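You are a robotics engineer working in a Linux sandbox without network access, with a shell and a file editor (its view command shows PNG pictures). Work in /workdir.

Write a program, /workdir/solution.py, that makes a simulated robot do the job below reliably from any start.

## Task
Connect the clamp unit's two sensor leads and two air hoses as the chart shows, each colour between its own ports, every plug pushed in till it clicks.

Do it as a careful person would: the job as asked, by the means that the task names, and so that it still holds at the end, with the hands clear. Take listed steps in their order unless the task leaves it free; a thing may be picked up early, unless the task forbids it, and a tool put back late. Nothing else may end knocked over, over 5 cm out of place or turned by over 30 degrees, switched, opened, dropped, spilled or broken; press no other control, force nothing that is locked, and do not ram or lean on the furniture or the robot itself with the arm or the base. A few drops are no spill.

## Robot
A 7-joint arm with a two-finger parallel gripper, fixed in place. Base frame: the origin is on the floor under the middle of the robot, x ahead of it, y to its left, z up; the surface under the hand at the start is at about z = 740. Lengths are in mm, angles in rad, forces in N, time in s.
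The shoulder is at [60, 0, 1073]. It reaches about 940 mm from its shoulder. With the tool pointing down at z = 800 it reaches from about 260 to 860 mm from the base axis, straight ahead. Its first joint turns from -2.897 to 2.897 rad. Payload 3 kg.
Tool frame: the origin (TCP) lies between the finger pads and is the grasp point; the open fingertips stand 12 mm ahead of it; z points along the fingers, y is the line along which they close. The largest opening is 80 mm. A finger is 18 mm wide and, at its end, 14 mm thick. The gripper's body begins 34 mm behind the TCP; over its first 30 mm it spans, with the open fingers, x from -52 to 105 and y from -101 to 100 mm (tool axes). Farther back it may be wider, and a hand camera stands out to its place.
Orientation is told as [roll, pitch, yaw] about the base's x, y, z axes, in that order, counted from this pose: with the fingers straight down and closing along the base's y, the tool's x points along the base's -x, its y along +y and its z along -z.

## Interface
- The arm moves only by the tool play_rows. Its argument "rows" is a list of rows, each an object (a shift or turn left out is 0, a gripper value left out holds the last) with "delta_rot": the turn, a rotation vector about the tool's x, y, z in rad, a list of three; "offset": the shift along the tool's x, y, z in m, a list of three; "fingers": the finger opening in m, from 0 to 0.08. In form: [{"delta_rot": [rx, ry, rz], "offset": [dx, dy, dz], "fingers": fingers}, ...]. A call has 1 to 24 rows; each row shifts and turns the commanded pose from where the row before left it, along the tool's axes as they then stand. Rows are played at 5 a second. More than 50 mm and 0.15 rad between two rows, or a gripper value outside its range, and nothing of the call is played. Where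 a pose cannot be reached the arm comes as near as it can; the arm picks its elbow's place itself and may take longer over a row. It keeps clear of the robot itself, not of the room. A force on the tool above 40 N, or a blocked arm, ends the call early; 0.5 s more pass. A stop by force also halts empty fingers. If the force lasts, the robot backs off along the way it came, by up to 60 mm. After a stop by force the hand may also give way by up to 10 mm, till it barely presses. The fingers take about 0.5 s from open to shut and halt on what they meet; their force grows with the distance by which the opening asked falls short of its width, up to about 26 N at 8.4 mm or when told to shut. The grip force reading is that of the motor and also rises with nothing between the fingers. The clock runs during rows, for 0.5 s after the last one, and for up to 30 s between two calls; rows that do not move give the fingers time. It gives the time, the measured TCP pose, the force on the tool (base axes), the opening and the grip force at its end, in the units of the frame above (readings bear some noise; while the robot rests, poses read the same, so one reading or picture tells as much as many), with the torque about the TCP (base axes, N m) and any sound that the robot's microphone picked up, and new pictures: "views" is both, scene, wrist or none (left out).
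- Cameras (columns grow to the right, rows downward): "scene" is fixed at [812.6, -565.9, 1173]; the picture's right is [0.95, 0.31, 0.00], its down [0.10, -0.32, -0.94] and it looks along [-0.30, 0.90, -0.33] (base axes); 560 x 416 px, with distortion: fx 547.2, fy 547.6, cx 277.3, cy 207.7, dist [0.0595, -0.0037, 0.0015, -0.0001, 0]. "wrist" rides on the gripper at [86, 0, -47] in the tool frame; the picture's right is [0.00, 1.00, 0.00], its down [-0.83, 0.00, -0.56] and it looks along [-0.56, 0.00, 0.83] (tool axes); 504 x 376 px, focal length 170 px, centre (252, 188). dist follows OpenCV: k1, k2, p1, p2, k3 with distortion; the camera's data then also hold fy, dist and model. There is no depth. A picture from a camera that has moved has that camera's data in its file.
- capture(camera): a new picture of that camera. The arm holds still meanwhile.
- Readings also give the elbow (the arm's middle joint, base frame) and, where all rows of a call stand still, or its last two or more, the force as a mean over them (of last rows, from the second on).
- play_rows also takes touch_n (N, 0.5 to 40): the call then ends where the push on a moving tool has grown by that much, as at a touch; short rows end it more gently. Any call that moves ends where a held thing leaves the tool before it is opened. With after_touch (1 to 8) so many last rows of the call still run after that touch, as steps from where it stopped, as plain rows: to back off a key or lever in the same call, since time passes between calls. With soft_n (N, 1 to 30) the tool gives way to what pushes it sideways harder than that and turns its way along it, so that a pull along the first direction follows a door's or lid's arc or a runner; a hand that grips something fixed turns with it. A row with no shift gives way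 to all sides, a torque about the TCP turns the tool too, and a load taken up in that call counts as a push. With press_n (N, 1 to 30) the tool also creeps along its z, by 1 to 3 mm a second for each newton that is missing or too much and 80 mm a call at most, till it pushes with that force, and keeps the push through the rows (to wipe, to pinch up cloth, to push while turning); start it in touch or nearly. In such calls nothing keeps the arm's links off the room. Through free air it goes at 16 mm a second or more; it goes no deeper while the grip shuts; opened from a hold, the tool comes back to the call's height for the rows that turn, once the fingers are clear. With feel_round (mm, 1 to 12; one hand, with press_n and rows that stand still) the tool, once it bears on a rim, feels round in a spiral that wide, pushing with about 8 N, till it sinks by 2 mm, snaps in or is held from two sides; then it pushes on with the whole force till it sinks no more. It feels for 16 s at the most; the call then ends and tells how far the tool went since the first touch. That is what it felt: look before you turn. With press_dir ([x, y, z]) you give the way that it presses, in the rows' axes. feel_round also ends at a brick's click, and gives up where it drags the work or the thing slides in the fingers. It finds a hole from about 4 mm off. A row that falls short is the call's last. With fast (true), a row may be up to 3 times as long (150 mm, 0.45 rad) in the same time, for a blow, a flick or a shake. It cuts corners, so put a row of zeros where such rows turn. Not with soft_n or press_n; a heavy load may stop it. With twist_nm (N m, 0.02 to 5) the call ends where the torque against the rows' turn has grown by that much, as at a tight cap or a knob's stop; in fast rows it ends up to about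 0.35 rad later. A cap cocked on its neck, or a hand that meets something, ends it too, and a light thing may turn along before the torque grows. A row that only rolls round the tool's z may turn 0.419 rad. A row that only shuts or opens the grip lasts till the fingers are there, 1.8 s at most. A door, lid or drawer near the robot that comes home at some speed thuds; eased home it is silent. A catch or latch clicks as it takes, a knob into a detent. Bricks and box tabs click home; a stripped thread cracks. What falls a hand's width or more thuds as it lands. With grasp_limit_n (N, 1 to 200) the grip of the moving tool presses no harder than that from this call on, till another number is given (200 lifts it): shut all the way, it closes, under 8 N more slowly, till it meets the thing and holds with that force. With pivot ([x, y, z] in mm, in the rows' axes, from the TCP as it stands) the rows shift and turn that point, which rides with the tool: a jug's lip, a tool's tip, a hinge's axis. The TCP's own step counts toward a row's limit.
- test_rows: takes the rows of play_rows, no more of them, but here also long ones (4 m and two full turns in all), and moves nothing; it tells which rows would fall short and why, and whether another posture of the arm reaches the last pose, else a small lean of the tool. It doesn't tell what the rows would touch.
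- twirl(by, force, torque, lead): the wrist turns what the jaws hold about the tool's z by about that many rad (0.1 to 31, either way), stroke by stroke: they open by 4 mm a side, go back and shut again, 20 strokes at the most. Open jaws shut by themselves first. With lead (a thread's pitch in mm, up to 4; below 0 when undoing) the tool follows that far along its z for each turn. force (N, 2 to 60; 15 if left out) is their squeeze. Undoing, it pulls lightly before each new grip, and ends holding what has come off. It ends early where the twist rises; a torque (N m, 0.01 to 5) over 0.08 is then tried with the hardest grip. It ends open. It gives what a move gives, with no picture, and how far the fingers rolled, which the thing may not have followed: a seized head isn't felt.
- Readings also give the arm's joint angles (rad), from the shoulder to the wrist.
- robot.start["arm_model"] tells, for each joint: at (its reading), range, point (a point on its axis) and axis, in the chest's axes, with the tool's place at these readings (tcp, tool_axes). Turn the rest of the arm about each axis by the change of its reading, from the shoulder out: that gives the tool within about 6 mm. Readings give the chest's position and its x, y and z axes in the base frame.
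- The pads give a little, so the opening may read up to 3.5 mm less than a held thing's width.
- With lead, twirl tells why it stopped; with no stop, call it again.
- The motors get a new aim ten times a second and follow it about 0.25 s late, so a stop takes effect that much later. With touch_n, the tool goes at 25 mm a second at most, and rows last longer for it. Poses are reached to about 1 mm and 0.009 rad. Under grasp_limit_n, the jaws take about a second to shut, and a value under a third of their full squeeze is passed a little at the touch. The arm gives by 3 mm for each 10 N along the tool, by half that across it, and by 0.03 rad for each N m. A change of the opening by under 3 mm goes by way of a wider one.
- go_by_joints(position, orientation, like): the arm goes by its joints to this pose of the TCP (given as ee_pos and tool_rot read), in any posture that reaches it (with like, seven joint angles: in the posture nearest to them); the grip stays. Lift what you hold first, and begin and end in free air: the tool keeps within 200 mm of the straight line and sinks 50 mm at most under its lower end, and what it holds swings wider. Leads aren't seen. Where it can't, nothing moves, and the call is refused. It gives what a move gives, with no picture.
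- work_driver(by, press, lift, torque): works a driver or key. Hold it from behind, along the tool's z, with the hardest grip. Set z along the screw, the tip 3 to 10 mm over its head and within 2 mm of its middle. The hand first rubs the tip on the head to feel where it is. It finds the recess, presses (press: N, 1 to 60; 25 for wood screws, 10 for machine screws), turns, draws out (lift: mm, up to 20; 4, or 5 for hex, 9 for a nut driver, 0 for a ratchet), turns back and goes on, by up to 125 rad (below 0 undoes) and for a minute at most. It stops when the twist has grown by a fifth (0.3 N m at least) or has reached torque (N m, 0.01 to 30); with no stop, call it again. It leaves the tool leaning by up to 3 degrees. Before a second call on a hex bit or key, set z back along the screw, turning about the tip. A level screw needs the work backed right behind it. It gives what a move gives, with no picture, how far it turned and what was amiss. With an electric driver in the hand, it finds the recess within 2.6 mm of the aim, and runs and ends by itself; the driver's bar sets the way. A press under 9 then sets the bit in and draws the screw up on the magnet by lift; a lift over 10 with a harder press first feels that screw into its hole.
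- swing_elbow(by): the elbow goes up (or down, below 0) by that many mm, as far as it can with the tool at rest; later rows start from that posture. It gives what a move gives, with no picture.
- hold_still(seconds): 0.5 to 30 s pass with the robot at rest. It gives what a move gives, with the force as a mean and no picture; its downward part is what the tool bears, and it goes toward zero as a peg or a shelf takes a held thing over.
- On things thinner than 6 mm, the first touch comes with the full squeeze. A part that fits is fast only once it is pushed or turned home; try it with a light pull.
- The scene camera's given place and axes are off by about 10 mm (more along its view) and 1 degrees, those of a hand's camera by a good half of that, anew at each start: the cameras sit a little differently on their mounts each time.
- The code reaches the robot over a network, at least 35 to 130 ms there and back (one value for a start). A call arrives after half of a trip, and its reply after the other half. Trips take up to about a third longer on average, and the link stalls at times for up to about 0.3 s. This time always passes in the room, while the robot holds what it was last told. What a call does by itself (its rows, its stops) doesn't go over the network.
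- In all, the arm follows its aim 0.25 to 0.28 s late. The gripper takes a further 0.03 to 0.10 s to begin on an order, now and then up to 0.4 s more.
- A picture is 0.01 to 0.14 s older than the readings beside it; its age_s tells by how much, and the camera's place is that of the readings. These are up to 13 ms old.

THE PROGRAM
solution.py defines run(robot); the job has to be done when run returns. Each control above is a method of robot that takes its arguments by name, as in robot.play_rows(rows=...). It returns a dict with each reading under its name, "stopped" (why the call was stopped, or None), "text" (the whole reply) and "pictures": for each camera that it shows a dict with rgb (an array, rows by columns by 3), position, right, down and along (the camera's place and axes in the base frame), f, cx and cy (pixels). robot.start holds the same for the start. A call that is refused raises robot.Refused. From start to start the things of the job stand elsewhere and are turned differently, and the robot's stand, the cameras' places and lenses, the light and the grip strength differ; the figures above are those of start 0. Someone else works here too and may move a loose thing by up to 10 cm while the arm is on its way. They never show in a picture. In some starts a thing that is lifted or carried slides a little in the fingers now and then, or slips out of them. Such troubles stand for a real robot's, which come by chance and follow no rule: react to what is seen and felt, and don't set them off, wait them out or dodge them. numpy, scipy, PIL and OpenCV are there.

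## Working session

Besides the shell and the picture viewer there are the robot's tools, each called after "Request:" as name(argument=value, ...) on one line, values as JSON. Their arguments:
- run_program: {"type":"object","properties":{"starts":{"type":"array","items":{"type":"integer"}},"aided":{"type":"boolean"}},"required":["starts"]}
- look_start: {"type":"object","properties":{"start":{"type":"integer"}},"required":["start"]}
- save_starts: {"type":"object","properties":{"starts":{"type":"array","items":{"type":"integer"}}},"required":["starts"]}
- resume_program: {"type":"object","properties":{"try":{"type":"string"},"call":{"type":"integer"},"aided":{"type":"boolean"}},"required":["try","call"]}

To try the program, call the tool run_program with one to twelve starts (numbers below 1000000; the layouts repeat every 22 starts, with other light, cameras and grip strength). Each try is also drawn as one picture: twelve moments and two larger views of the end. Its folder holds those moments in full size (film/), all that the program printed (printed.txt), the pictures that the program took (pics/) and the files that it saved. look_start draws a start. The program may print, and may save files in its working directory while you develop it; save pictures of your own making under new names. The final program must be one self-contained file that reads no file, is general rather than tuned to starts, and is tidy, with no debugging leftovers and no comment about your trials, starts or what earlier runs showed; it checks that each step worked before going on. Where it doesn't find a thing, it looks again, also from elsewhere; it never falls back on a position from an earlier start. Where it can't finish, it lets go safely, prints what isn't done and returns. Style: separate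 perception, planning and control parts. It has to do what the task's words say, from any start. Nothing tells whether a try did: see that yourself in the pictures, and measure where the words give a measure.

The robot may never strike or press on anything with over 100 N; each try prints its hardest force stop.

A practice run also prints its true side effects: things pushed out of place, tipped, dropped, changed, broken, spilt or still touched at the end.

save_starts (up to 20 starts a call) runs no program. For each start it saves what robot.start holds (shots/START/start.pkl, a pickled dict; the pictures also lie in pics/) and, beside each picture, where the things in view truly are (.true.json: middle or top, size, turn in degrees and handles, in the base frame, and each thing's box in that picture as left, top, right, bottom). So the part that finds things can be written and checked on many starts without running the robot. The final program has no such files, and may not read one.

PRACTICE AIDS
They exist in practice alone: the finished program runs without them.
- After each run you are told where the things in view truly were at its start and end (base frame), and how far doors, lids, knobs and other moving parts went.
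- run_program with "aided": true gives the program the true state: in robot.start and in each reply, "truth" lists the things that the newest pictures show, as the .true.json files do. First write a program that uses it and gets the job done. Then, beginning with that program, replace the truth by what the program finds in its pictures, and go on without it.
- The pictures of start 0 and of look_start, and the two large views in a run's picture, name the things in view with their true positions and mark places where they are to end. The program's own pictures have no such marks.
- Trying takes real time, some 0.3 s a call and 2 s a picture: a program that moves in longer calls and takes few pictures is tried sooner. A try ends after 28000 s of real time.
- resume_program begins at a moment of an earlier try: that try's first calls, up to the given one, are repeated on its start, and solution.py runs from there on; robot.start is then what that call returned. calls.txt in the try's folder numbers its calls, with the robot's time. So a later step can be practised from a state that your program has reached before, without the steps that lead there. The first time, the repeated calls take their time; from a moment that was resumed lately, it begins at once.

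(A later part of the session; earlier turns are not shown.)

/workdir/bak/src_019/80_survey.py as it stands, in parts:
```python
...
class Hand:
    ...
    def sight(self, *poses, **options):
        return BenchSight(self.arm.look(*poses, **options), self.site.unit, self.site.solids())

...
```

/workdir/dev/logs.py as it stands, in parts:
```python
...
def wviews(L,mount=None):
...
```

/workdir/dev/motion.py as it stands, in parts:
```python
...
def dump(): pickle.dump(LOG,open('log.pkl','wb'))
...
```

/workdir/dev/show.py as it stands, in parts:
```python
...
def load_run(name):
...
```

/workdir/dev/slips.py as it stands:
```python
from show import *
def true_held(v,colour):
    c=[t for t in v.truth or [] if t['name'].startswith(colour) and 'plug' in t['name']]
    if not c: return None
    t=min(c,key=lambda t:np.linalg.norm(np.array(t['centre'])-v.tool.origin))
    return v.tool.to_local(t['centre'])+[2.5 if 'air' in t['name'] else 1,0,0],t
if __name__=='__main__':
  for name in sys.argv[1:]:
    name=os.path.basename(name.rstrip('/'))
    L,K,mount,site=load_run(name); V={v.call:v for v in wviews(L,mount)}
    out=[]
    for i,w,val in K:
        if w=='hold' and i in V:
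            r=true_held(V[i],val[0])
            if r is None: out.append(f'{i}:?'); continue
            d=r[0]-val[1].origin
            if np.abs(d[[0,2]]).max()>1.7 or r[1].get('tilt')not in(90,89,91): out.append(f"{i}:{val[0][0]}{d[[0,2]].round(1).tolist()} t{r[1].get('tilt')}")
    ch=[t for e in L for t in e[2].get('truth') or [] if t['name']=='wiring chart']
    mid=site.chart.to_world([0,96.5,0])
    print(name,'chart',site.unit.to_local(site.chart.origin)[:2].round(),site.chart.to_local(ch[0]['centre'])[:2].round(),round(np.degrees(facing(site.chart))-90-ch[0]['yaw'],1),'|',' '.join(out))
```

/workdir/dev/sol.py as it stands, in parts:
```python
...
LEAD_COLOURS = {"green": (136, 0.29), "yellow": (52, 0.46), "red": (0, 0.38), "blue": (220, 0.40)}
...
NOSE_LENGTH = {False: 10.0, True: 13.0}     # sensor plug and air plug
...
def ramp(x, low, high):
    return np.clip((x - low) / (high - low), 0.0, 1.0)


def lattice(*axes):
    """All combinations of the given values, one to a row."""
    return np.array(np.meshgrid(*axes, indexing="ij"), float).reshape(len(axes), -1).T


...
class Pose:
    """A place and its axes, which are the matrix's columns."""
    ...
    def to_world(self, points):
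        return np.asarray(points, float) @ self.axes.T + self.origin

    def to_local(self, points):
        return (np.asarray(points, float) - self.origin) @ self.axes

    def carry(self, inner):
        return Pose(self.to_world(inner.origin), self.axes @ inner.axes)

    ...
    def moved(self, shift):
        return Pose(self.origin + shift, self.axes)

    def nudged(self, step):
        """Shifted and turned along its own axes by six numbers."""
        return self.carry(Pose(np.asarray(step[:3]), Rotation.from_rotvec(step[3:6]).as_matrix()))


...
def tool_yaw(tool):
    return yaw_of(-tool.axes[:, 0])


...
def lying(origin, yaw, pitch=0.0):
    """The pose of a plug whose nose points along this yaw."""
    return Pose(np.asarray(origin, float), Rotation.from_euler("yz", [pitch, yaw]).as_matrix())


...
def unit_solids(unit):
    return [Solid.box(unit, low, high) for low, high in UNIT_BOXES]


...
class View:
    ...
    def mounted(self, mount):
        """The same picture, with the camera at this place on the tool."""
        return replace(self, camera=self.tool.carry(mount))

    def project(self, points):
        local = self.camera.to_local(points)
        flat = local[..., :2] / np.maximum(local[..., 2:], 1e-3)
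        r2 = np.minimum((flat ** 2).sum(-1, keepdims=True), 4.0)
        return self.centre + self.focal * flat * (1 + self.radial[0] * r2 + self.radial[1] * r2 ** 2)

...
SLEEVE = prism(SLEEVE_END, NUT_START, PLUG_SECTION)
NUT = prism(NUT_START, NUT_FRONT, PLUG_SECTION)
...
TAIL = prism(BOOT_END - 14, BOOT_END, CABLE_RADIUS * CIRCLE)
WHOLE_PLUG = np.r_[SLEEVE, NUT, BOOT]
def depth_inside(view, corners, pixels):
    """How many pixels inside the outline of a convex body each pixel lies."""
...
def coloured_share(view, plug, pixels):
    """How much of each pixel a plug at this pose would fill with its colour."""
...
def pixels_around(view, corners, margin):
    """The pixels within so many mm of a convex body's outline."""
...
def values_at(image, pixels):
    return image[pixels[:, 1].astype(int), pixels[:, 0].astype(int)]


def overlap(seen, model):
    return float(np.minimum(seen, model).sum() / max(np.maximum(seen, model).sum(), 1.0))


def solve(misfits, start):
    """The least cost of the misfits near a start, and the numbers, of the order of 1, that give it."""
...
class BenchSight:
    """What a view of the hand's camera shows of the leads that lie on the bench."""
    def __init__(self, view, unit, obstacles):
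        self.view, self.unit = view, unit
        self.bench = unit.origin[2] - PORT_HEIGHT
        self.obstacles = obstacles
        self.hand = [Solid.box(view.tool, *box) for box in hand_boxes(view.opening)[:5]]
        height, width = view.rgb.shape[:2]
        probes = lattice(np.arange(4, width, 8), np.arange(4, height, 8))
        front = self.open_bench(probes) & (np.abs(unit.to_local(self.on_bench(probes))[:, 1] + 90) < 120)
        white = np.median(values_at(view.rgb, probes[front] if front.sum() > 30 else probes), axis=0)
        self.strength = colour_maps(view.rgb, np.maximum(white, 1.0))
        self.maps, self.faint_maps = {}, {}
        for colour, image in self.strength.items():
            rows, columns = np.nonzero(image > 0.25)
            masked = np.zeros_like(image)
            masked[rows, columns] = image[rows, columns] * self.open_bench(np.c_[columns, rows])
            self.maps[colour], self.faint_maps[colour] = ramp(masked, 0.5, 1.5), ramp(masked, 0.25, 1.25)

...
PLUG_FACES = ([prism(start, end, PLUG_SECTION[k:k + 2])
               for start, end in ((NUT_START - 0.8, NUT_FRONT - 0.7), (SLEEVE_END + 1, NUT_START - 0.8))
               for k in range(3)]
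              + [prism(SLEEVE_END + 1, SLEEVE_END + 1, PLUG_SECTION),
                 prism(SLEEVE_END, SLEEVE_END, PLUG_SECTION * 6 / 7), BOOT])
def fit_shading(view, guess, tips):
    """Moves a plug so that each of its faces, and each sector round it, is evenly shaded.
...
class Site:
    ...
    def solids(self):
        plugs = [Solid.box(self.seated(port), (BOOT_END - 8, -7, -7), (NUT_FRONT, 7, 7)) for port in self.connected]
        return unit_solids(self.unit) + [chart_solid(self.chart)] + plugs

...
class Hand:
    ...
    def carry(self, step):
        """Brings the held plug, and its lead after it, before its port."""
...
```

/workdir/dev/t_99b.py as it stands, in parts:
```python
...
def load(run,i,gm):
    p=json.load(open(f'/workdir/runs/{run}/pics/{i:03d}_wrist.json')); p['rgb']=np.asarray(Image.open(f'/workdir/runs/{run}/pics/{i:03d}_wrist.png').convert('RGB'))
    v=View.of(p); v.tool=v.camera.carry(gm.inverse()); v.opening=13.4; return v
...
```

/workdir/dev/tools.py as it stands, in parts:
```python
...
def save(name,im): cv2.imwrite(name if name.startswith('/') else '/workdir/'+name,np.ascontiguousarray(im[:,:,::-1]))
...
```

```bash
cd /workdir/dev; cat t_hold3.py; nproc; ls /tmp/holds.pkl; ls -d ../runs/*/log.pkl | wc -l; du -sh ../runs; free -g | head -2
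```

```text
from slips import *
from multiprocessing import Pool
def collect(names):
    S=[]
    for name in names:
        L,K,mount,site=load_run(name); V={v.call:v for v in wviews(L,mount)}
        for i,w,val in K:
            if w=='hold' and i in V and V[i].opening>11:
                r=true_held(V[i],val[0])
                if r is None or np.linalg.norm(r[0])>25: continue
                S.append((name,i,V[i],val[0],val[1],r[0],r[1],site,'insert' in V[i].stack))
    return S
def one(s):
    name,i,v,c,held,tr,t,site,ins=s
    p,q=FN(BenchSight(v,site.unit,site.solids()),c,v.tool.carry(held))
    h=v.tool.inverse().carry(p); tip=np.degrees(np.arcsin(p.axes[2,0])); tt=t['tilt']-90
    nose=15+(13 if 'air' in t['name'] else 10); off=2.5 if 'air' in t['name'] else 1
    nz=p.to_world([nose,0,0])[2]-(t['centre'][2]+(nose-off)*np.sin(np.radians(tt)))
    b=v.tool.carry(held); bz=b.to_world([nose,0,0])[2]-(t['centre'][2]+(nose-off)*np.sin(np.radians(tt)))
    return np.r_[h.origin-tr,tip-tt,tt,q,nz,bz,ins]
def evaluate(fn,S,show=True):
    global FN; FN=fn
    import time; t0=time.time()
    with Pool(os.cpu_count()) as P: E=np.array(P.map(one,S))
    print('time',round((time.time()-t0)*os.cpu_count()/len(S),2),'cols: x y z tip truetip q nose believed_nose')
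    for ins in (0,1):
        m=E[:,-1]==ins; print('insert' if ins else 'bench',m.sum(),E[m].mean(0)[:-1].round(2),E[m].std(0)[:-1].round(2),'|nose|>1.5:',(abs(E[m,6])>1.5).sum(),'>2.5:',(abs(E[m,6])>2.5).sum())
    if show:
        for s,e in zip(S,E):
            if e[-1] and (abs(e[6])>2 or abs(e[3])>4.5): print(s[0],s[1],s[3],e[:-1].round(1))
    return E
if __name__=='__main__':
    S=collect([os.path.basename(p) for a in sys.argv[1:] for p in sorted(glob.glob('../runs/'+a))])
    pickle.dump(S,open('/tmp/holds.pkl','wb'))
    evaluate(held_plug,S)
2
141
4.1G	../runs
               total        used        free      shared  buff/cache   available
Mem:               3           0           3           0           0           3ls: cannot access '/tmp/holds.pkl': No such file or directory
```

```bash
cd /workdir/dev && cat slips.py | head -50; ls -d ../runs/*/kept.pkl | cut -d/ -f3 | cut -d_ -f1 | uniq -c | tr '\n' ' '
```

```text
from show import *
def true_held(v,colour):
    c=[t for t in v.truth or [] if t['name'].startswith(colour) and 'plug' in t['name']]
    if not c: return None
    t=min(c,key=lambda t:np.linalg.norm(np.array(t['centre'])-v.tool.origin))
    return v.tool.to_local(t['centre'])+[2.5 if 'air' in t['name'] else 1,0,0],t
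if __name__=='__main__':
  for name in sys.argv[1:]:
    name=os.path.basename(name.rstrip('/'))
    L,K,mount,site=load_run(name); V={v.call:v for v in wviews(L,mount)}
    out=[]
    for i,w,val in K:
        if w=='hold' and i in V:
            r=true_held(V[i],val[0])
            if r is None: out.append(f'{i}:?'); continue
            d=r[0]-val[1].origin
            if np.abs(d[[0,2]]).max()>1.7 or r[1].get('tilt')not in(90,89,91): out.append(f"{i}:{val[0][0]}{d[[0,2]].round(1).tolist()} t{r[1].get('tilt')}")
    ch=[t for e in L for t in e[2].get('truth') or [] if t['name']=='wiring chart']
    mid=site.chart.to_world([0,96.5,0])
    print(name,'chart',site.unit.to_local(site.chart.origin)[:2].round(),site.chart.to_local(ch[0]['centre'])[:2].round(),round(np.degrees(facing(site.chart))-90-ch[0]['yaw'],1),'|',' '.join(out))
      1 008       8 009       8 010      10 011       6 012       2 013       9 014       8 015       1 016       6 017       8 018       8 019       8 020      10 021       4 022      11 023      12 024       6 026       8 027       3 029 
```

```bash
cd /workdir/dev && cat > holds.py <<'E'
"""Test set of in-hand pictures (cropped), with the truth; evaluation of held_plug variants."""
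from slips import *
from multiprocessing import Pool
from types import SimpleNamespace
import warnings, time; warnings.simplefilter('ignore')
X0,X1,Y0,Y1=150,356,170,376
def pack(name,i,v,c,held,sight,truth):
    w=replace(v,rgb=v.rgb[Y0:Y1,X0:X1].astype(np.uint8),centre=v.centre-[X0,Y0])
    return dict(name=name,i=i,view=w,colour=c,held=held,strength=sight.strength[c][Y0:Y1,X0:X1].astype(np.float16),truth=truth)
def collect(name):
    S=[]
    try: L,K,mount,site=load_run(name)
    except Exception as e: print(name,e); return S
    V={v.call:v for v in wviews(L,mount)}
    for i,w,val in K:
        if w=='hold' and i in V and V[i].opening>11 and 'insert' in V[i].stack:
            v=V[i]; r=true_held(v,val[0])
            if r is None or np.linalg.norm(r[0])>25 or 'tilt' not in r[1]: continue
            t=r[1]; off=2.5 if 'air' in t['name'] else 1; tt=np.radians(t['tilt']-90)
            true=lying(t['centre'],tool_yaw(v.tool),-tt); true=true.moved(-off*true.axes[:,0])
            S.append(pack(name,i,v,val[0],val[1],BenchSight(v,site.unit,site.solids()),true))
    return S
def sight_of(s):
    return SimpleNamespace(view=replace(s['view'],rgb=s['view'].rgb.astype(np.float32)),strength={s['colour']:s['strength'].astype(np.float32)})
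def one(arg):
    k,seed=arg; s=S[k]; sight=sight_of(s); held=s['held']
    if seed:
        rng=np.random.default_rng(seed*10007+k); held=held.nudged([rng.normal()*1.5,0,rng.normal()*0.8,0,rng.normal()*0.02,0])
    guess=sight.view.tool.carry(held)
    if FALSE: guess=s['truth'].nudged([1,0,1.5,0,-0.19,0])
    p,q=FN(sight,s['colour'],guess); t=s['truth']
    nose=[15+NOSE_LENGTH[s['colour'] in('red','blue')],0,0]
    tip=lambda a:np.degrees(np.arcsin(a.axes[2,0]))
    return np.r_[t.to_local(p.origin)[[0,2]],tip(p)-tip(t),p.to_world(nose)[2]-t.to_world(nose)[2],q,tip(t)-tip(guess),guess.to_local(t.origin)[[0,2]]]
def evaluate(fn,idx,seeds=(0,),show=8,false=False,title=''):
    global FN,FALSE; FN=fn; FALSE=false; t0=time.time(); args=[(k,sd) for k in idx for sd in seeds]
    with Pool(2) as P: E=np.array(P.map(one,args,8))
    print(title,'n',len(E),'t %.2f'%((time.time()-t0)*2/len(E)),'mean',E[:,:4].mean(0).round(2),'sd',E[:,:4].std(0).round(2),'|nose|>1.5,2,3:',[(abs(E[:,3])>x).sum().item() for x in(1.5,2,3)],'|tip|>5:',(abs(E[:,2])>5).sum(),flush=True)
    for j in np.argsort(-abs(E[:,3]))[:show]:
        s=S[args[j][0]]; print('   ',args[j],s['name'],s['i'],s['colour'],E[j].round(1))
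    return E
if __name__=='__main__':
    names=[p.split('/')[2] for p in sorted(glob.glob('../runs/*/kept.pkl')) if p.split('/')[2]>='010']
    with Pool(2,maxtasksperchild=4) as P: S=sum(P.map(collect,names,1),[])
    from t_99b import load,gm,m28,u28
    for i,c,x,z,tip in ((54,'green',-9.1,7.5,1.1),(82,'yellow',-6.6,6.8,0.5),(124,'yellow',-6.1,6.8,2.0)):
        v=load('028_start99',i,gm).mounted(m28); level=np.diag([-1.,1,-1])
        true=v.tool.carry(Pose(np.array([x,0,z]),level).nudged([0,0,0,0,-np.radians(tip),0]))
        S.append(pack('028_start99',i,v,c,Pose(np.array([-4,0,7.5]),level),BenchSight(v,u28,unit_solids(u28)),true))
    pickle.dump(S,open('holds.pkl','wb')); print(len(S))
else: S=pickle.load(open('holds.pkl','rb'))
E
time python3 holds.py; cat > t_h1.py <<'E'
from holds import *
E=evaluate(held_plug,range(len(S)),show=25); np.save('E_base.npy',E)
E
time python3 t_h1.py
```

```text
012_start17 [Errno 2] No such file or directory: '/workdir/runs/012_start17/log.pkl'
014_start15 [Errno 2] No such file or directory: '/workdir/runs/014_start15/log.pkl'
962
Still running in the background as job /tmp/bash_jobs.1000/abd441d09048 (pid 6090).
real	2m19.371s
user	3m53.431s
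sys	0m29.076s
```

```bash
cat /tmp/bash_jobs.1000/abd441d09048/stdout /tmp/bash_jobs.1000/abd441d09048/stderr; env | grep -i thread
```

```text
012_start17 [Errno 2] No such file or directory: '/workdir/runs/012_start17/log.pkl'
014_start15 [Errno 2] No such file or directory: '/workdir/runs/014_start15/log.pkl'
962
 n 962 t 1.80 mean [0.11 0.01 0.18 0.1 ] sd [1.04 0.64 1.57 0.82] |nose|>1.5,2,3: [33, 21, 9] |tip|>5: 26
    (156, 0) 012_start16 96 blue [ 3.6  2.5 13.8  9.3  0.8  2.   1.8  0.6]
    (431, 0) 018_start2 376 yellow [ 5.6 -0.8 18.9  7.4  0.8  1.9 13.4 -3.1]
    (566, 0) 020_start8 85 green [  0.9   1.4   9.9   5.3   0.8 -16.9 -10.4   4. ]
    (523, 0) 020_start12 149 yellow [ 3.1 -2.1 -8.6 -4.4  1.  20.8 -1.4 -6.8]
    (403, 0) 018_start17 69 green [ 0.2  1.7  5.9  4.3  0.9 -2.   1.9  1.1]
    (168, 0) 012_start3 37 yellow [ 2.7 -0.1  9.2  3.9  0.8  0.  -1.2  0.8]
    (586, 0) 020_start9 605 green [ 5.  -0.5 10.   3.8  0.8 -0.8  0.9  1.1]
    (567, 0) 020_start8 90 green [-1.9  1.4  4.6  3.6  0.9 -9.2 -0.9 -0.7]
    (430, 0) 018_start2 370 yellow [ 0.   1.3  5.1  3.5  0.7  0.1 -2.   0.5]
    (715, 0) 023_start57 166 blue [-0.6  0.2 -6.3 -3.   0.9 16.2  0.9 -3.9]
    (587, 0) 020_start9 610 green [ 1.7  0.1  7.1  2.9  0.8 -8.6 -4.9  2.6]
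    (414, 0) 018_start18 202 yellow [ 4.  -0.6  8.2  2.9  0.8 -0.1 -1.7  0.8]
    (145, 0) 012_start10 37 yellow [ 4.6 -1.2  9.2  2.9  0.8  1.1 -0.4  1.3]
    (574, 0) 020_start8 251 red [-0.2 -1.5 -2.7 -2.8  0.9 -0.1  1.   0.5]
    (501, 0) 019_start6 102 green [-0.8  1.8  2.4  2.8  0.9 -0.3 -0.8 -0.1]
    (805, 0) 024_start71 180 red [ 0.3 -1.8 -2.  -2.8  0.9  0.2  1.   1.2]
    (588, 0) 020_start9 615 green [ 1.9  0.2  6.   2.5  0.9 -6.8 -1.9 -0.2]
    (707, 0) 023_start56 148 red [ 1.  -1.2 -2.5 -2.3  0.9  3.8 -0.1 -0.2]
    (734, 0) 023_start59 167 red [ 1.1 -0.4  4.8  2.2  0.9 13.8  0.2 -8.8]
    (315, 0) 016_start9 100 red [ 3.2 -0.8  6.5  2.2  0.8 -4.1 -4.9  2.1]
    (484, 0) 019_start2 146 yellow [ 6.5 -1.9  9.3  2.2  0.8 -0.2 -2.8  1.6]
    (893, 0) 027_start12 295 red [-0.  -1.  -1.9 -2.   0.9  0.8  0.5  0.9]
    (569, 0) 020_start8 125 green [ 5.8 -3.3  3.4 -2.   0.9 -0.9 -1.1  1.6]
    (576, 0) 020_start8 368 red [-0.3 -0.5 -2.9 -1.9  0.9 -0.7  1.5  0.3]
    (813, 0) 024_start72 155 red [ 0.  -1.  -1.8 -1.9  0.9  0.8  1.   0.6]

real	2m19.371s
user	3m53.431s
sys	0m29.076s

real	14m24.865s
user	28m25.992s
sys	0m5.112s
```

```bash
cd /workdir/dev && cat > t_h2.py <<'E'
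from holds import *
B=np.load('E_base.npy')
hard=np.nonzero((abs(B[:,3])>1.8)|(abs(B[:,2])>4))[0]; tipped=np.nonzero(abs(B[:,5])>6)[0]
HARD=sorted(set(hard)|set(tipped[::2])|{959,960,961})
def shading_cost(view,plug,pixels,middle):
    seen=values_at(view.rgb,pixels); seen=seen/max(np.percentile(seen.max(1),80),1.0)
    across,down=(pixels-middle).T
    layers=np.eye(10)[np.round(np.arctan2(across,down)*10/(2*np.pi)).astype(int)%10]
    for face in PLUG_FACES:
        cover=ramp(depth_inside(view,plug.to_world(face),pixels),-1,1)[:,None]
        layers=np.c_[layers*(1-cover),cover]
    layers=np.c_[layers,layers[:,-6:-3]*down[:,None]/15]
    shades=np.linalg.solve(layers.T@layers+0.01*np.eye(layers.shape[1]),layers.T@seen)
    r=8*(layers@shades-seen).ravel()
    return (np.sqrt(1+r**2)-1).sum()
def candidates(arg):
    k,seed=arg; s=S[k]; sight=sight_of(s); held=s['held']; view=sight.view; colour=s['colour']; t=s['truth']
    if seed:
        rng=np.random.default_rng(seed*10007+k); held=held.nudged([rng.normal()*1.5,0,rng.normal()*0.8,0,rng.normal()*0.02,0])
    guess=view.tool.carry(held)
    pixels=pixels_around(view,guess.to_world(WHOLE_PLUG),8); seen=ramp(values_at(sight.strength[colour],pixels),0.5,1.5)
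    match=lambda pose:overlap(seen,coloured_share(view,pose,pixels))
    out=[]
    for tip in (-.36,-.18,0,.18,.36):
        slides=lattice(np.arange(-9,13,1.5),[0],(-6,-4.5,-3,-1.5,0,1.5,3),[0],[tip],[0])
        merits=[match(guess.nudged(sl)) for sl in slides]-np.abs(slides)@[0.002,0,0.006,0,0.05,0]
        p0=guess.nudged(slides[np.argmax(merits)])
        p1=fit_shading(view,p0,(0,)); p2=fit_shading(view,p1,(0,))
        out.append((merits.max(),p0,p1,p2))
    ref=max(out,key=lambda o:o[0])[1]
    px=pixels_around(view,ref.to_world(np.r_[SLEEVE,NUT]),2.5); px=px[depth_inside(view,ref.to_world(TAIL*[1,1.6,1.6]),px)<0]
    nose=[15+NOSE_LENGTH[colour in('red','blue')],0,0]; tipof=lambda a:np.degrees(np.arcsin(a.axes[2,0]))
    R=[]
    for m,*ps in out:
        R.append([[m,match(p),shading_cost(view,p,px,view.project(ref.to_world([-5,0,0]))),tipof(p)-tipof(t),p.to_world(nose)[2]-t.to_world(nose)[2],tipof(p)-tipof(guess),*guess.to_local(p.origin)[[0,2]]] for p in ps])
    return np.array(R)
if __name__=='__main__':
    rng=np.random.default_rng(0); idx=HARD+sorted(set(rng.choice(959,60,replace=False))-set(HARD)); print(len(HARD),len(idx),flush=True)
    args=[(k,sd) for k in idx for sd in (0,)]+[(k,sd) for k in (959,960,961) for sd in (1,2,3,4)]
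    t0=time.time()
    with Pool(2) as P: C=np.array(P.map(candidates,args,2))
    print(time.time()-t0); pickle.dump((args,C),open('cands.pkl','wb'))
E
OMP_NUM_THREADS=1 OPENBLAS_NUM_THREADS=1 timeout 570 python3 t_h2.py
```

```text
67 124
305.2987790107727
```

```bash
cd /workdir/dev && cat > t_h3.py <<'E'
import pickle,numpy as np
np.set_printoptions(linewidth=200,suppress=True)
args,C=pickle.load(open('cands.pkl','rb')); B=np.load('E_base.npy')
n=np.arange(len(C))
def rep(name,pick,stage=2):
    e=C[n,pick,stage]; print('%-34s'%name,'|nose|>1.5,2,3:',[int((abs(e[:,4])>x).sum()) for x in(1.5,2,3)],'|tip|>5:',int((abs(e[:,3])>5).sum()),'rms nose %.2f tip %.2f'%(np.sqrt((e[:,4]**2).mean()),np.sqrt((e[:,3]**2).mean())))
    return e
b=B[[a[0] for a in args if a[1]==0]]; print('base',[int((abs(b[:,3])>x).sum()) for x in(1.5,2,3)],int((abs(b[:,2])>5).sum()))
for st in (1,2):
    print('stage',st)
    rep('coarse merit',C[:,:,0,0].argmax(1),st)
    rep('overlap',C[:,:,st,1].argmax(1),st)
    rep('shading',C[:,:,st,2].argmin(1),st)
    for w in (1,2,4,8):
        for pen in (0,0.003,0.01):
            rep(f'log shading - {w} overlap + {pen} tip',(np.log(C[:,:,st,2])-w*C[:,:,st,1]+pen*abs(C[:,:,st,5])).argmin(1),st)
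    rep('oracle',abs(C[:,:,st,4]).argmin(1),st)
pick=(np.log(C[:,:,2,2])-4*C[:,:,2,1]).argmin(1); e=C[n,pick,2]
for j in np.argsort(-abs(e[:,4]))[:6]: print(args[j],pick[j]); print(C[j,:,2].round(2))
E
python3 t_h3.py
```

```text
base [29, 21, 9] 26
stage 1
coarse merit                       |nose|>1.5,2,3: [35, 28, 19] |tip|>5: 31 rms nose 2.35 tip 5.01
overlap                            |nose|>1.5,2,3: [46, 36, 18] |tip|>5: 40 rms nose 2.22 tip 5.69
shading                            |nose|>1.5,2,3: [26, 20, 12] |tip|>5: 22 rms nose 1.73 tip 3.78
log shading - 1 overlap + 0 tip    |nose|>1.5,2,3: [24, 18, 8] |tip|>5: 17 rms nose 1.52 tip 3.37
log shading - 1 overlap + 0.003 tip |nose|>1.5,2,3: [22, 16, 4] |tip|>5: 16 rms nose 1.24 tip 3.09
log shading - 1 overlap + 0.01 tip |nose|>1.5,2,3: [22, 16, 6] |tip|>5: 19 rms nose 1.49 tip 3.58
log shading - 2 overlap + 0 tip    |nose|>1.5,2,3: [22, 16, 5] |tip|>5: 15 rms nose 1.31 tip 3.12
log shading - 2 overlap + 0.003 tip |nose|>1.5,2,3: [24, 18, 6] |tip|>5: 16 rms nose 1.38 tip 3.27
log shading - 2 overlap + 0.01 tip |nose|>1.5,2,3: [20, 15, 6] |tip|>5: 18 rms nose 1.41 tip 3.58
log shading - 4 overlap + 0 tip    |nose|>1.5,2,3: [23, 16, 5] |tip|>5: 16 rms nose 1.32 tip 3.19
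log shading - 4 overlap + 0.003 tip |nose|>1.5,2,3: [23, 16, 5] |tip|>5: 16 rms nose 1.31 tip 3.19
log shading - 4 overlap + 0.01 tip |nose|>1.5,2,3: [20, 14, 4] |tip|>5: 16 rms nose 1.14 tip 2.94
log shading - 8 overlap + 0 tip    |nose|>1.5,2,3: [22, 15, 5] |tip|>5: 13 rms nose 1.31 tip 3.09
log shading - 8 overlap + 0.003 tip |nose|>1.5,2,3: [22, 15, 5] |tip|>5: 13 rms nose 1.31 tip 3.09
log shading - 8 overlap + 0.01 tip |nose|>1.5,2,3: [22, 16, 5] |tip|>5: 14 rms nose 1.32 tip 3.15
oracle                             |nose|>1.5,2,3: [5, 4, 0] |tip|>5: 20 rms nose 0.64 tip 3.12
stage 2
coarse merit                       |nose|>1.5,2,3: [34, 27, 17] |tip|>5: 32 rms nose 2.37 tip 4.97
overlap                            |nose|>1.5,2,3: [30, 26, 13] |tip|>5: 24 rms nose 2.03 tip 5.02
shading                            |nose|>1.5,2,3: [28, 23, 12] |tip|>5: 26 rms nose 1.86 tip 3.93
log shading - 1 overlap + 0 tip    |nose|>1.5,2,3: [23, 19, 7] |tip|>5: 20 rms nose 1.50 tip 3.46
log shading - 1 overlap + 0.003 tip |nose|>1.5,2,3: [21, 17, 7] |tip|>5: 19 rms nose 1.31 tip 3.18
log shading - 1 overlap + 0.01 tip |nose|>1.5,2,3: [23, 18, 9] |tip|>5: 22 rms nose 1.57 tip 3.76
log shading - 2 overlap + 0 tip    |nose|>1.5,2,3: [23, 18, 7] |tip|>5: 18 rms nose 1.44 tip 3.32
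log shading - 2 overlap + 0.003 tip |nose|>1.5,2,3: [23, 18, 9] |tip|>5: 20 rms nose 1.48 tip 3.48
log shading - 2 overlap + 0.01 tip |nose|>1.5,2,3: [22, 17, 7] |tip|>5: 19 rms nose 1.45 tip 3.62
log shading - 4 overlap + 0 tip    |nose|>1.5,2,3: [22, 17, 6] |tip|>5: 16 rms nose 1.36 tip 3.24
log shading - 4 overlap + 0.003 tip |nose|>1.5,2,3: [22, 17, 7] |tip|>5: 16 rms nose 1.40 tip 3.30
log shading - 4 overlap + 0.01 tip |nose|>1.5,2,3: [21, 17, 6] |tip|>5: 17 rms nose 1.25 tip 3.04
log shading - 8 overlap + 0 tip    |nose|>1.5,2,3: [20, 16, 6] |tip|>5: 15 rms nose 1.36 tip 3.21
log shading - 8 overlap + 0.003 tip |nose|>1.5,2,3: [20, 16, 6] |tip|>5: 15 rms nose 1.36 tip 3.21
log shading - 8 overlap + 0.01 tip |nose|>1.5,2,3: [21, 17, 7] |tip|>5: 16 rms nose 1.39 tip 3.30
oracle                             |nose|>1.5,2,3: [8, 6, 1] |tip|>5: 19 rms nose 0.76 tip 3.11
(np.int64(431), 0) 1
[[   0.71    0.67 3550.58   21.33    7.86   23.19   19.78   -4.26]
 [   0.7     0.67 3530.93   18.41    7.51   20.28   18.57   -3.44]
 [   0.67    0.64 3544.74    6.29    1.01    8.16   19.41   -4.82]
 [   0.61    0.63 3778.76   -3.71   -1.75   -1.84   15.63   -3.22]
 [   0.51    0.55 4326.09  -16.88   -7.27  -15.01   11.56   -3.05]]
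(np.int64(566), 0) 3
[[   0.74    0.76 1932.97   43.58   12.46   26.7     4.2    -1.97]
 [   0.75    0.83 1396.13   10.87    5.19   -6.01   -8.29    4.59]
 [   0.78    0.83 1395.19    9.94    5.35   -6.94   -9.17    5.15]
 [   0.77    0.83 1395.2     9.78    5.3    -7.1    -9.26    5.17]
 [   0.69    0.84 1594.65   -0.02    0.76  -16.9   -11.1     4.8 ]]
(np.int64(404), 0) 2
[[   0.82    0.87 2735.53    3.12    0.41   17.24   -2.25    3.22]
 [   0.84    0.87 2721.36    2.03    0.14   16.15   -2.85    3.41]
 [   0.84    0.9  2705.48  -11.27   -4.08    2.84   -5.26    4.89]
 [   0.78    0.83 2814.23  -24.84  -12.44  -10.73   -5.74    2.43]
 [   0.65    0.81 2947.58  -26.74  -13.68  -12.62   -6.07    2.  ]]
(np.int64(586), 0) 2
[[   0.78    0.82 3793.39   12.34    6.33   11.57    4.44    2.13]
 [   0.81    0.82 3794.15   12.55    6.42   11.78    4.46    2.13]
 [   0.81    0.84 3854.07    9.91    3.76    9.14    5.91    0.61]
 [   0.75    0.75 4330.78   -9.45   -6.85  -10.22    4.35   -1.6 ]
 [   0.65    0.71 4710.38  -19.08   -6.64  -19.85   -5.19    2.62]]
(np.int64(430), 0) 1
[[   0.64    0.67 2492.46   16.55    9.46   16.67   -0.55    2.87]
 [   0.64    0.67 2223.63    5.17    3.58    5.29   -1.94    1.85]
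 [   0.63    0.64 2165.71   -1.34   -1.11   -1.23   -2.14    0.  ]
 [   0.57    0.64 2404.38   -5.89   -2.79   -5.78   -2.39    0.3 ]
 [   0.48    0.55 2666.34  -13.38   -8.22  -13.27   -2.54   -1.91]]
(np.int64(168), 0) 2
[[   0.75    0.75 2095.52   24.08    7.24   24.08    8.52   -2.13]
 [   0.78    0.79 1826.94    9.81    3.46    9.81    2.88    0.04]
 [   0.82    0.79 1800.57    8.03    3.04    8.03    1.96    0.38]
 [   0.81    0.81 2006.96   -1.56   -0.39   -1.56   -0.05    1.12]
 [   0.73    0.82 2362.05  -16.31   -6.35  -16.31   -4.18    1.51]]
```

```bash
cd /workdir/dev && cat > t_h4.py <<'E'
from t_h2 import *
from functools import partial
def fit_joint(view,strength,guess,tips,w):
    def pose(x): return guess.nudged([3*x[0],0.5*x[1],2*x[2],0,0.15*x[3],0])
    def misfits(x):
        layers,plug=sectors,pose(x)
        for face in PLUG_FACES:
            cover=ramp(depth_inside(view,plug.to_world(face),pixels),-1,1)[:,None]
            layers=np.c_[layers*(1-cover),cover]
        share=layers[:,-6:].sum(1)
        layers=np.c_[layers,layers[:,-6:-3]*down[:,None]/15]
        shades=np.linalg.solve(layers.T@layers+0.01*np.eye(layers.shape[1]),layers.T@seen)
        return np.r_[8*(layers@shades-seen).ravel(),w*(share-col),x]
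    pixels=pixels_around(view,guess.to_world(np.r_[SLEEVE,NUT]),1.5)
    pixels=pixels[depth_inside(view,guess.to_world(TAIL*[1,1.6,1.6]),pixels)<0]
    seen=values_at(view.rgb,pixels); seen=seen/max(np.percentile(seen.max(1),80),1.0)
    col=ramp(values_at(strength,pixels),0.5,1.5)
    across,down=(pixels-view.project(guess.to_world([-5,0,0]))).T
    sectors=np.eye(10)[np.round(np.arctan2(across,down)*10/(2*np.pi)).astype(int)%10]
    fits=[solve(misfits,np.array([0,0,0,tip/0.15])) for tip in tips]
    return pose(min(fits,key=lambda fit:fit[0])[1])
def v3(sight,colour,guess,ws=(4,0),first=(-0.14,0,0.14)):
    def overlap_round(plug,margin):
        pixels=pixels_around(sight.view,plug.to_world(WHOLE_PLUG),margin)
        seen=ramp(values_at(sight.strength[colour],pixels),0.5,1.5)
        return lambda pose:overlap(seen,coloured_share(sight.view,pose,pixels))
    match=overlap_round(guess,8)
    slides=lattice(np.arange(-9,13,1.5),[0],(-6,-3,0,3),[0],np.linspace(-0.42,0.42,5),[0])
    merits=[match(guess.nudged(slide)) for slide in slides]-np.abs(slides)@[0.002,0,0.006,0,0.05,0]
    plug=guess.nudged(slides[np.argmax(merits)])
    for tips,w in zip((first,(0,)),ws): plug=fit_joint(sight.view,sight.strength[colour],plug,tips,w)
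    return plug,overlap_round(plug,1)(plug)
rng=np.random.default_rng(0); IDX=HARD+sorted(set(rng.choice(959,60,replace=False))-set(HARD))
if __name__=='__main__':
    for kw in eval(sys.argv[1]): evaluate(partial(v3,**kw),IDX,show=5,title=str(kw))
E
OMP_NUM_THREADS=1 OPENBLAS_NUM_THREADS=1 timeout 575 python3 t_h4.py "[dict(ws=(4,0)),dict(ws=(4,4)),dict(ws=(8,2))]"
```

```text
{'ws': (4, 0)} n 124 t 2.16 mean [0.35 0.06 0.55 0.31] sd [1.56 0.86 3.45 1.5 ] |nose|>1.5,2,3: [28, 20, 9] |tip|>5: 15
    (np.int64(431), 0) 018_start2 376 yellow [ 5.3 -0.6 18.3  7.4  0.8  1.9 13.4 -3.1]
    (np.int64(566), 0) 020_start8 85 green [  0.9   1.4   9.9   5.3   0.8 -16.9 -10.4   4. ]
    (np.int64(404), 0) 018_start17 87 yellow [ -0.6   1.7 -13.   -4.1   0.9  14.1  -5.8   4.1]
    (np.int64(586), 0) 020_start9 605 green [ 5.  -0.4 10.   3.8  0.8 -0.8  0.9  1.1]
    (np.int64(567), 0) 020_start8 90 green [-1.8  1.4  4.6  3.6  0.9 -9.2 -0.9 -0.7]
{'ws': (4, 4)} n 124 t 2.29 mean [-0.11  0.3   0.21  0.4 ] sd [1.39 0.85 3.27 1.43] |nose|>1.5,2,3: [28, 20, 5] |tip|>5: 15
    (np.int64(431), 0) 018_start2 376 yellow [ 1.6  1.4 15.8  8.2  0.9  1.9 13.4 -3.1]
    (np.int64(566), 0) 020_start8 85 green [  0.8   1.2   8.    4.3   0.8 -16.9 -10.4   4. ]
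    (np.int64(430), 0) 018_start2 370 yellow [-1.9  2.2  4.4  4.1  0.8  0.1 -2.   0.5]
    (np.int64(404), 0) 018_start17 87 yellow [ -1.7   2.5 -13.8  -3.9   0.9  14.1  -5.8   4.1]
    (np.int64(586), 0) 020_start9 605 green [ 4.6 -0.6  8.6  3.1  0.9 -0.8  0.9  1.1]
{'ws': (8, 2)} n 124 t 2.05 mean [-0.29  0.36 -0.45  0.16] sd [0.97 0.77 3.15 1.53] |nose|>1.5,2,3: [20, 12, 3] |tip|>5: 11
    (np.int64(430), 0) 018_start2 370 yellow [-1.2  3.6 15.  10.   0.8  0.1 -2.   0.5]
    (np.int64(431), 0) 018_start2 376 yellow [ 2.9  0.7 16.5  7.9  0.8  1.9 13.4 -3.1]
    (np.int64(404), 0) 018_start17 87 yellow [ -1.4   2.2 -13.6  -4.1   0.9  14.1  -5.8   4.1]
    (np.int64(805), 0) 024_start71 180 red [ 0.7 -2.  -1.9 -2.9  0.9  0.2  1.   1.2]
    (np.int64(715), 0) 023_start57 166 blue [-0.5  0.2 -6.1 -2.9  0.9 16.2  0.9 -3.9]
```

```bash
cd /workdir/dev && OMP_NUM_THREADS=1 OPENBLAS_NUM_THREADS=1 timeout 575 python3 t_h4.py "[dict(ws=(8,5)),dict(ws=(14,3)),dict(ws=(14,8))]"; python3 - <<'E'
from holds import *
from PIL import Image, ImageDraw
ks=[430,431,404,566,586,715,805,156,168,403,523,501]
im=Image.new('RGB',(6*330,2*450))
for n,k in enumerate(ks):
    a=Image.fromarray(S[k]['view'].rgb).crop((57,55,145,175)).resize((330,450),Image.BICUBIC)
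    ImageDraw.Draw(a).text((3,3),str(k),fill=(255,0,255)); im.paste(a,((n%6)*330,(n//6)*450))
im.save('/workdir/v/a.png')
E
```

```text
{'ws': (8, 5)} n 124 t 2.13 mean [-0.65  0.56 -0.82  0.2 ] sd [1.36 1.05 3.47 1.79] |nose|>1.5,2,3: [20, 13, 3] |tip|>5: 18
    (np.int64(430), 0) 018_start2 370 yellow [-5.7  6.7 16.4 13.8  0.8  0.1 -2.   0.5]
    (np.int64(431), 0) 018_start2 376 yellow [ 0.5  2.  15.   8.4  0.9  1.9 13.4 -3.1]
    (np.int64(404), 0) 018_start17 87 yellow [ -1.9   2.7 -13.9  -3.9   0.9  14.1  -5.8   4.1]
    (np.int64(805), 0) 024_start71 180 red [ 0.5 -1.9 -2.  -2.8  0.9  0.2  1.   1.2]
    (np.int64(215), 0) 014_start18 107 red [-2.7  1.  -7.8 -2.8  0.9  0.  -0.2  1.1]
{'ws': (14, 3)} n 124 t 2.23 mean [-0.53  0.51 -0.86  0.14] sd [1.08 0.97 3.61 1.85] |nose|>1.5,2,3: [18, 13, 4] |tip|>5: 18
    (np.int64(430), 0) 018_start2 370 yellow [-2.8  5.5 13.8 11.5  0.8  0.1 -2.   0.5]
    (np.int64(431), 0) 018_start2 376 yellow [ 2.1  1.2 18.7  9.2  0.9  1.9 13.4 -3.1]
    (np.int64(156), 0) 012_start16 96 blue [-2.9  4.3  9.1  8.6  0.9  2.   1.8  0.6]
    (np.int64(404), 0) 018_start17 87 yellow [ -1.6   2.4 -13.7  -3.9   0.9  14.1  -5.8   4.1]
    (np.int64(947), 0) 029_start98 136 blue [-2.9  1.3 -8.8 -3.   0.9  0.  -0.3  0.3]
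{'ws': (14, 8)} n 124 t 2.15 mean [-0.95  0.73 -1.56  0.04] sd [1.7  1.24 4.32 2.02] |nose|>1.5,2,3: [27, 17, 6] |tip|>5: 26
    (np.int64(430), 0) 018_start2 370 yellow [-5.8  7.2 13.4 13.   0.8  0.1 -2.   0.5]
    (np.int64(431), 0) 018_start2 376 yellow [ 0.2  2.2 17.   9.5  0.9  1.9 13.4 -3.1]
    (np.int64(156), 0) 012_start16 96 blue [-4.1  4.4  7.5  7.8  0.9  2.   1.8  0.6]
    (np.int64(215), 0) 014_start18 107 red [ -4.5   1.6 -11.9  -4.2   0.9   0.   -0.2   1.1]
    (np.int64(404), 0) 018_start17 87 yellow [ -2.2   2.9 -14.2  -3.9   0.9  14.1  -5.8   4.1]
```

View /workdir/v/a.png

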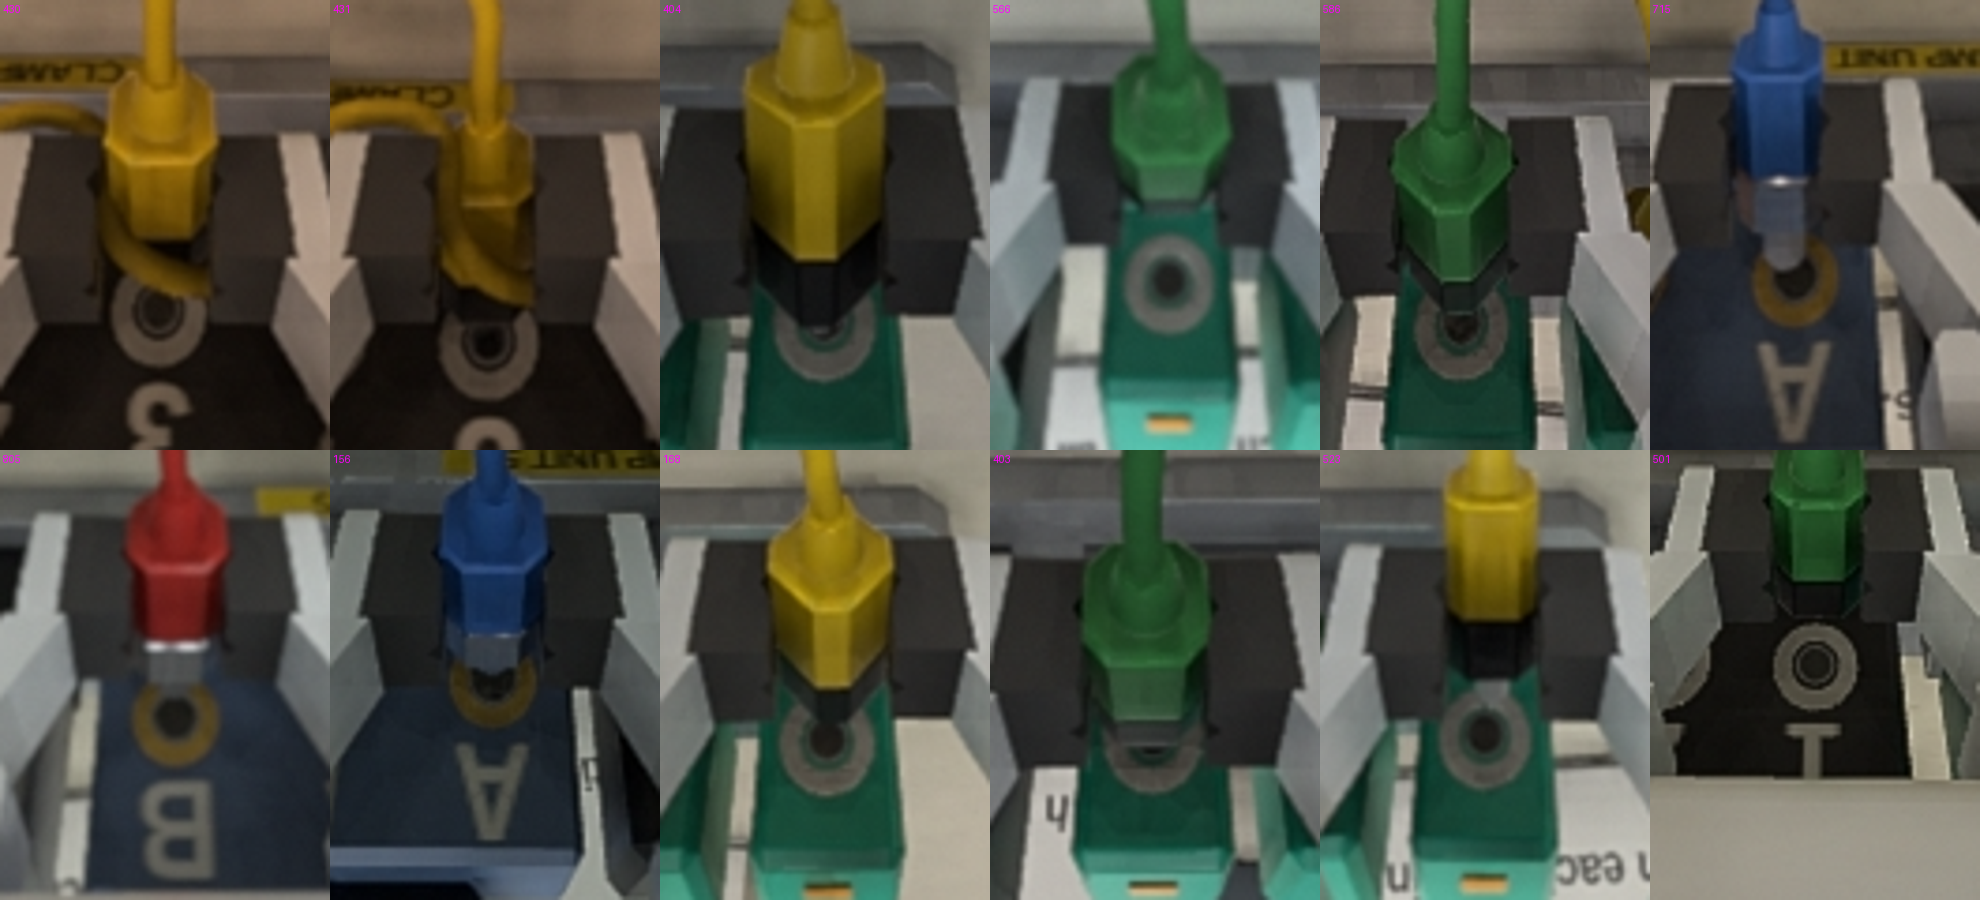

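```bash
cd /workdir/dev && cat > t_h5.py <<'E'
from t_h4 import *
new=partial(v3,ws=(8,2))
for name,fn in (('old',held_plug),('new',new)):
    evaluate(fn,[959,960,961],seeds=range(1,17),show=0,title=name+' start 99, varied guesses')
    evaluate(fn,[959,960,961]+list(range(5,950,24)),show=0,false=True,title=name+' from a false estimate')
E=evaluate(new,range(len(S)),show=14,title='new, all'); np.save('E_new.npy',E)
E
OMP_NUM_THREADS=1 OPENBLAS_NUM_THREADS=1 python3 t_h5.py
```

```text
old start 99, varied guesses n 48 t 2.22 mean [-0.13  0.41  1.92  1.24] sd [0.5  0.86 3.45 2.34] |nose|>1.5,2,3: [11, 11, 11] |tip|>5: 11
old from a false estimate n 43 t 2.50 mean [0.11 0.12 1.24 0.65] sd [1.87 1.28 3.9  2.13] |nose|>1.5,2,3: [6, 3, 3] |tip|>5: 3
new start 99, varied guesses n 48 t 2.57 mean [-0.19  0.03 -0.12 -0.03] sd [0.5  0.19 0.28 0.14] |nose|>1.5,2,3: [0, 0, 0] |tip|>5: 0
new from a false estimate n 43 t 2.84 mean [-0.19  0.14  0.35  0.29] sd [0.84 0.62 3.33 1.59] |nose|>1.5,2,3: [6, 2, 1] |tip|>5: 2
Still running in the background as job /tmp/bash_jobs.1000/c705062eda8d (pid 6595).
```

```bash
tail -n 16 /tmp/bash_jobs.1000/c705062eda8d/stdout; cat /tmp/bash_jobs.1000/c705062eda8d/stderr; cd /workdir/dev; python3 - <<'E'
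from holds import *
B=np.load('E_base.npy');N=np.load('E_new.npy')
for c in LEAD_COLOURS:
    m=np.array([s['colour']==c for s in S])
    print(c,m.sum(),'old',B[m,:4].mean(0).round(2),B[m,:4].std(0).round(2),'new',N[m,:4].mean(0).round(2),N[m,:4].std(0).round(2), 'q min',B[m,4].min().round(2),N[m,4].min().round(2))
op=np.array([s['view'].opening for s in S]); print(np.histogram(op,bins=[11,12,12.5,13,13.5,14,14.3,14.6,15,15.5,16]))
m=op>14.2; print(m.sum(),abs(N[m,3]).round(1),op[m])
E
```

```text
new from a false estimate n 43 t 2.84 mean [-0.19  0.14  0.35  0.29] sd [0.84 0.62 3.33 1.59] |nose|>1.5,2,3: [6, 2, 1] |tip|>5: 2
new, all n 962 t 2.40 mean [-0.19  0.17 -0.11  0.13] sd [0.69 0.56 1.37 0.79] |nose|>1.5,2,3: [31, 14, 4] |tip|>5: 13
    (430, 0) 018_start2 370 yellow [-1.2  3.6 15.  10.   0.8  0.1 -2.   0.5]
    (431, 0) 018_start2 376 yellow [ 2.9  0.7 16.5  7.9  0.8  1.9 13.4 -3.1]
    (572, 0) 020_start8 204 blue [-2.7 -0.1 -9.8 -4.9  0.9  0.1  0.6  0.8]
    (404, 0) 018_start17 87 yellow [ -1.4   2.2 -13.6  -4.1   0.9  14.1  -5.8   4.1]
    (805, 0) 024_start71 180 red [ 0.7 -2.  -1.9 -2.9  0.9  0.2  1.   1.2]
    (29, 0) 010_start18 119 red [-2.1  0.6 -7.3 -2.9  0.9  0.1 -0.   1.5]
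    (715, 0) 023_start57 166 blue [-0.5  0.2 -6.1 -2.9  0.9 16.2  0.9 -3.9]
    (376, 0) 018_start1 328 red [-0.3  0.3 -6.4 -2.9  0.9  1.7  0.4  1.4]
    (574, 0) 020_start8 251 red [-0.3 -1.5 -2.7 -2.8  0.9 -0.1  1.   0.5]
    (215, 0) 014_start18 107 red [-1.   0.2 -5.5 -2.4  0.9  0.  -0.2  1.1]
    (734, 0) 023_start59 167 red [ 1.2 -0.4  4.9  2.2  0.9 13.8  0.2 -8.8]
    (587, 0) 020_start9 610 green [ 0.6  0.5  4.   2.1  0.8 -8.6 -4.9  2.6]
    (576, 0) 020_start8 368 red [-0.2 -0.6 -3.  -2.   0.9 -0.7  1.5  0.3]
    (523, 0) 020_start12 149 yellow [ 2.8 -1.5 -4.  -2.   1.  20.8 -1.4 -6.8]
green 253 old [-0.2   0.15 -0.17  0.07] [0.93 0.61 1.45 0.83] new [-0.11  0.1  -0.3  -0.03] [0.7  0.53 0.91 0.57] q min 0.81 0.83
yellow 242 old [0.42 0.04 0.26 0.17] [1.16 0.58 2.09 0.84] new [-0.06  0.32 -0.18  0.26] [0.71 0.54 1.93 0.98] q min 0.75 0.77
red 233 old [ 0.15 -0.17  0.31 -0.01] [1.1  0.69 1.21 0.74] new [-0.11 -0.05 -0.05 -0.07] [0.63 0.56 1.23 0.75] q min 0.83 0.86
blue 234 old [ 0.11 -0.02  0.36  0.16] [0.85 0.63 1.3  0.86] new [-0.5   0.32  0.09  0.35] [0.62 0.53 1.16 0.71] q min 0.8 0.84
(array([  0,   0,  55, 543, 331,   1,   2,  17,  13,   0]), array([11. , 12. , 12.5, 13. , 13.5, 14. , 14.3, 14.6, 15. , 15.5, 16. ]))
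32 [ 2.9  1.6  0.7  1.1  0.1  0.4  2.4  1.5  0.4  2.9  1.   4.1  0.5  0.
 10.   1.7  0.8  0.5  0.   1.9  0.2  0.3  0.5  1.2  0.6  1.3  0.2  0.5
  2.1  1.9  0.8  0.7] [15.  14.8 15.  15.2 14.6 14.6 15.1 15.  15.  14.9 14.6 15.1 14.8 15.2
 14.6 15.1 14.7 14.7 14.7 15.1 15.  14.6 15.  14.8 14.8 14.9 14.8 14.7
 14.3 14.3 15.3 14.9]
```

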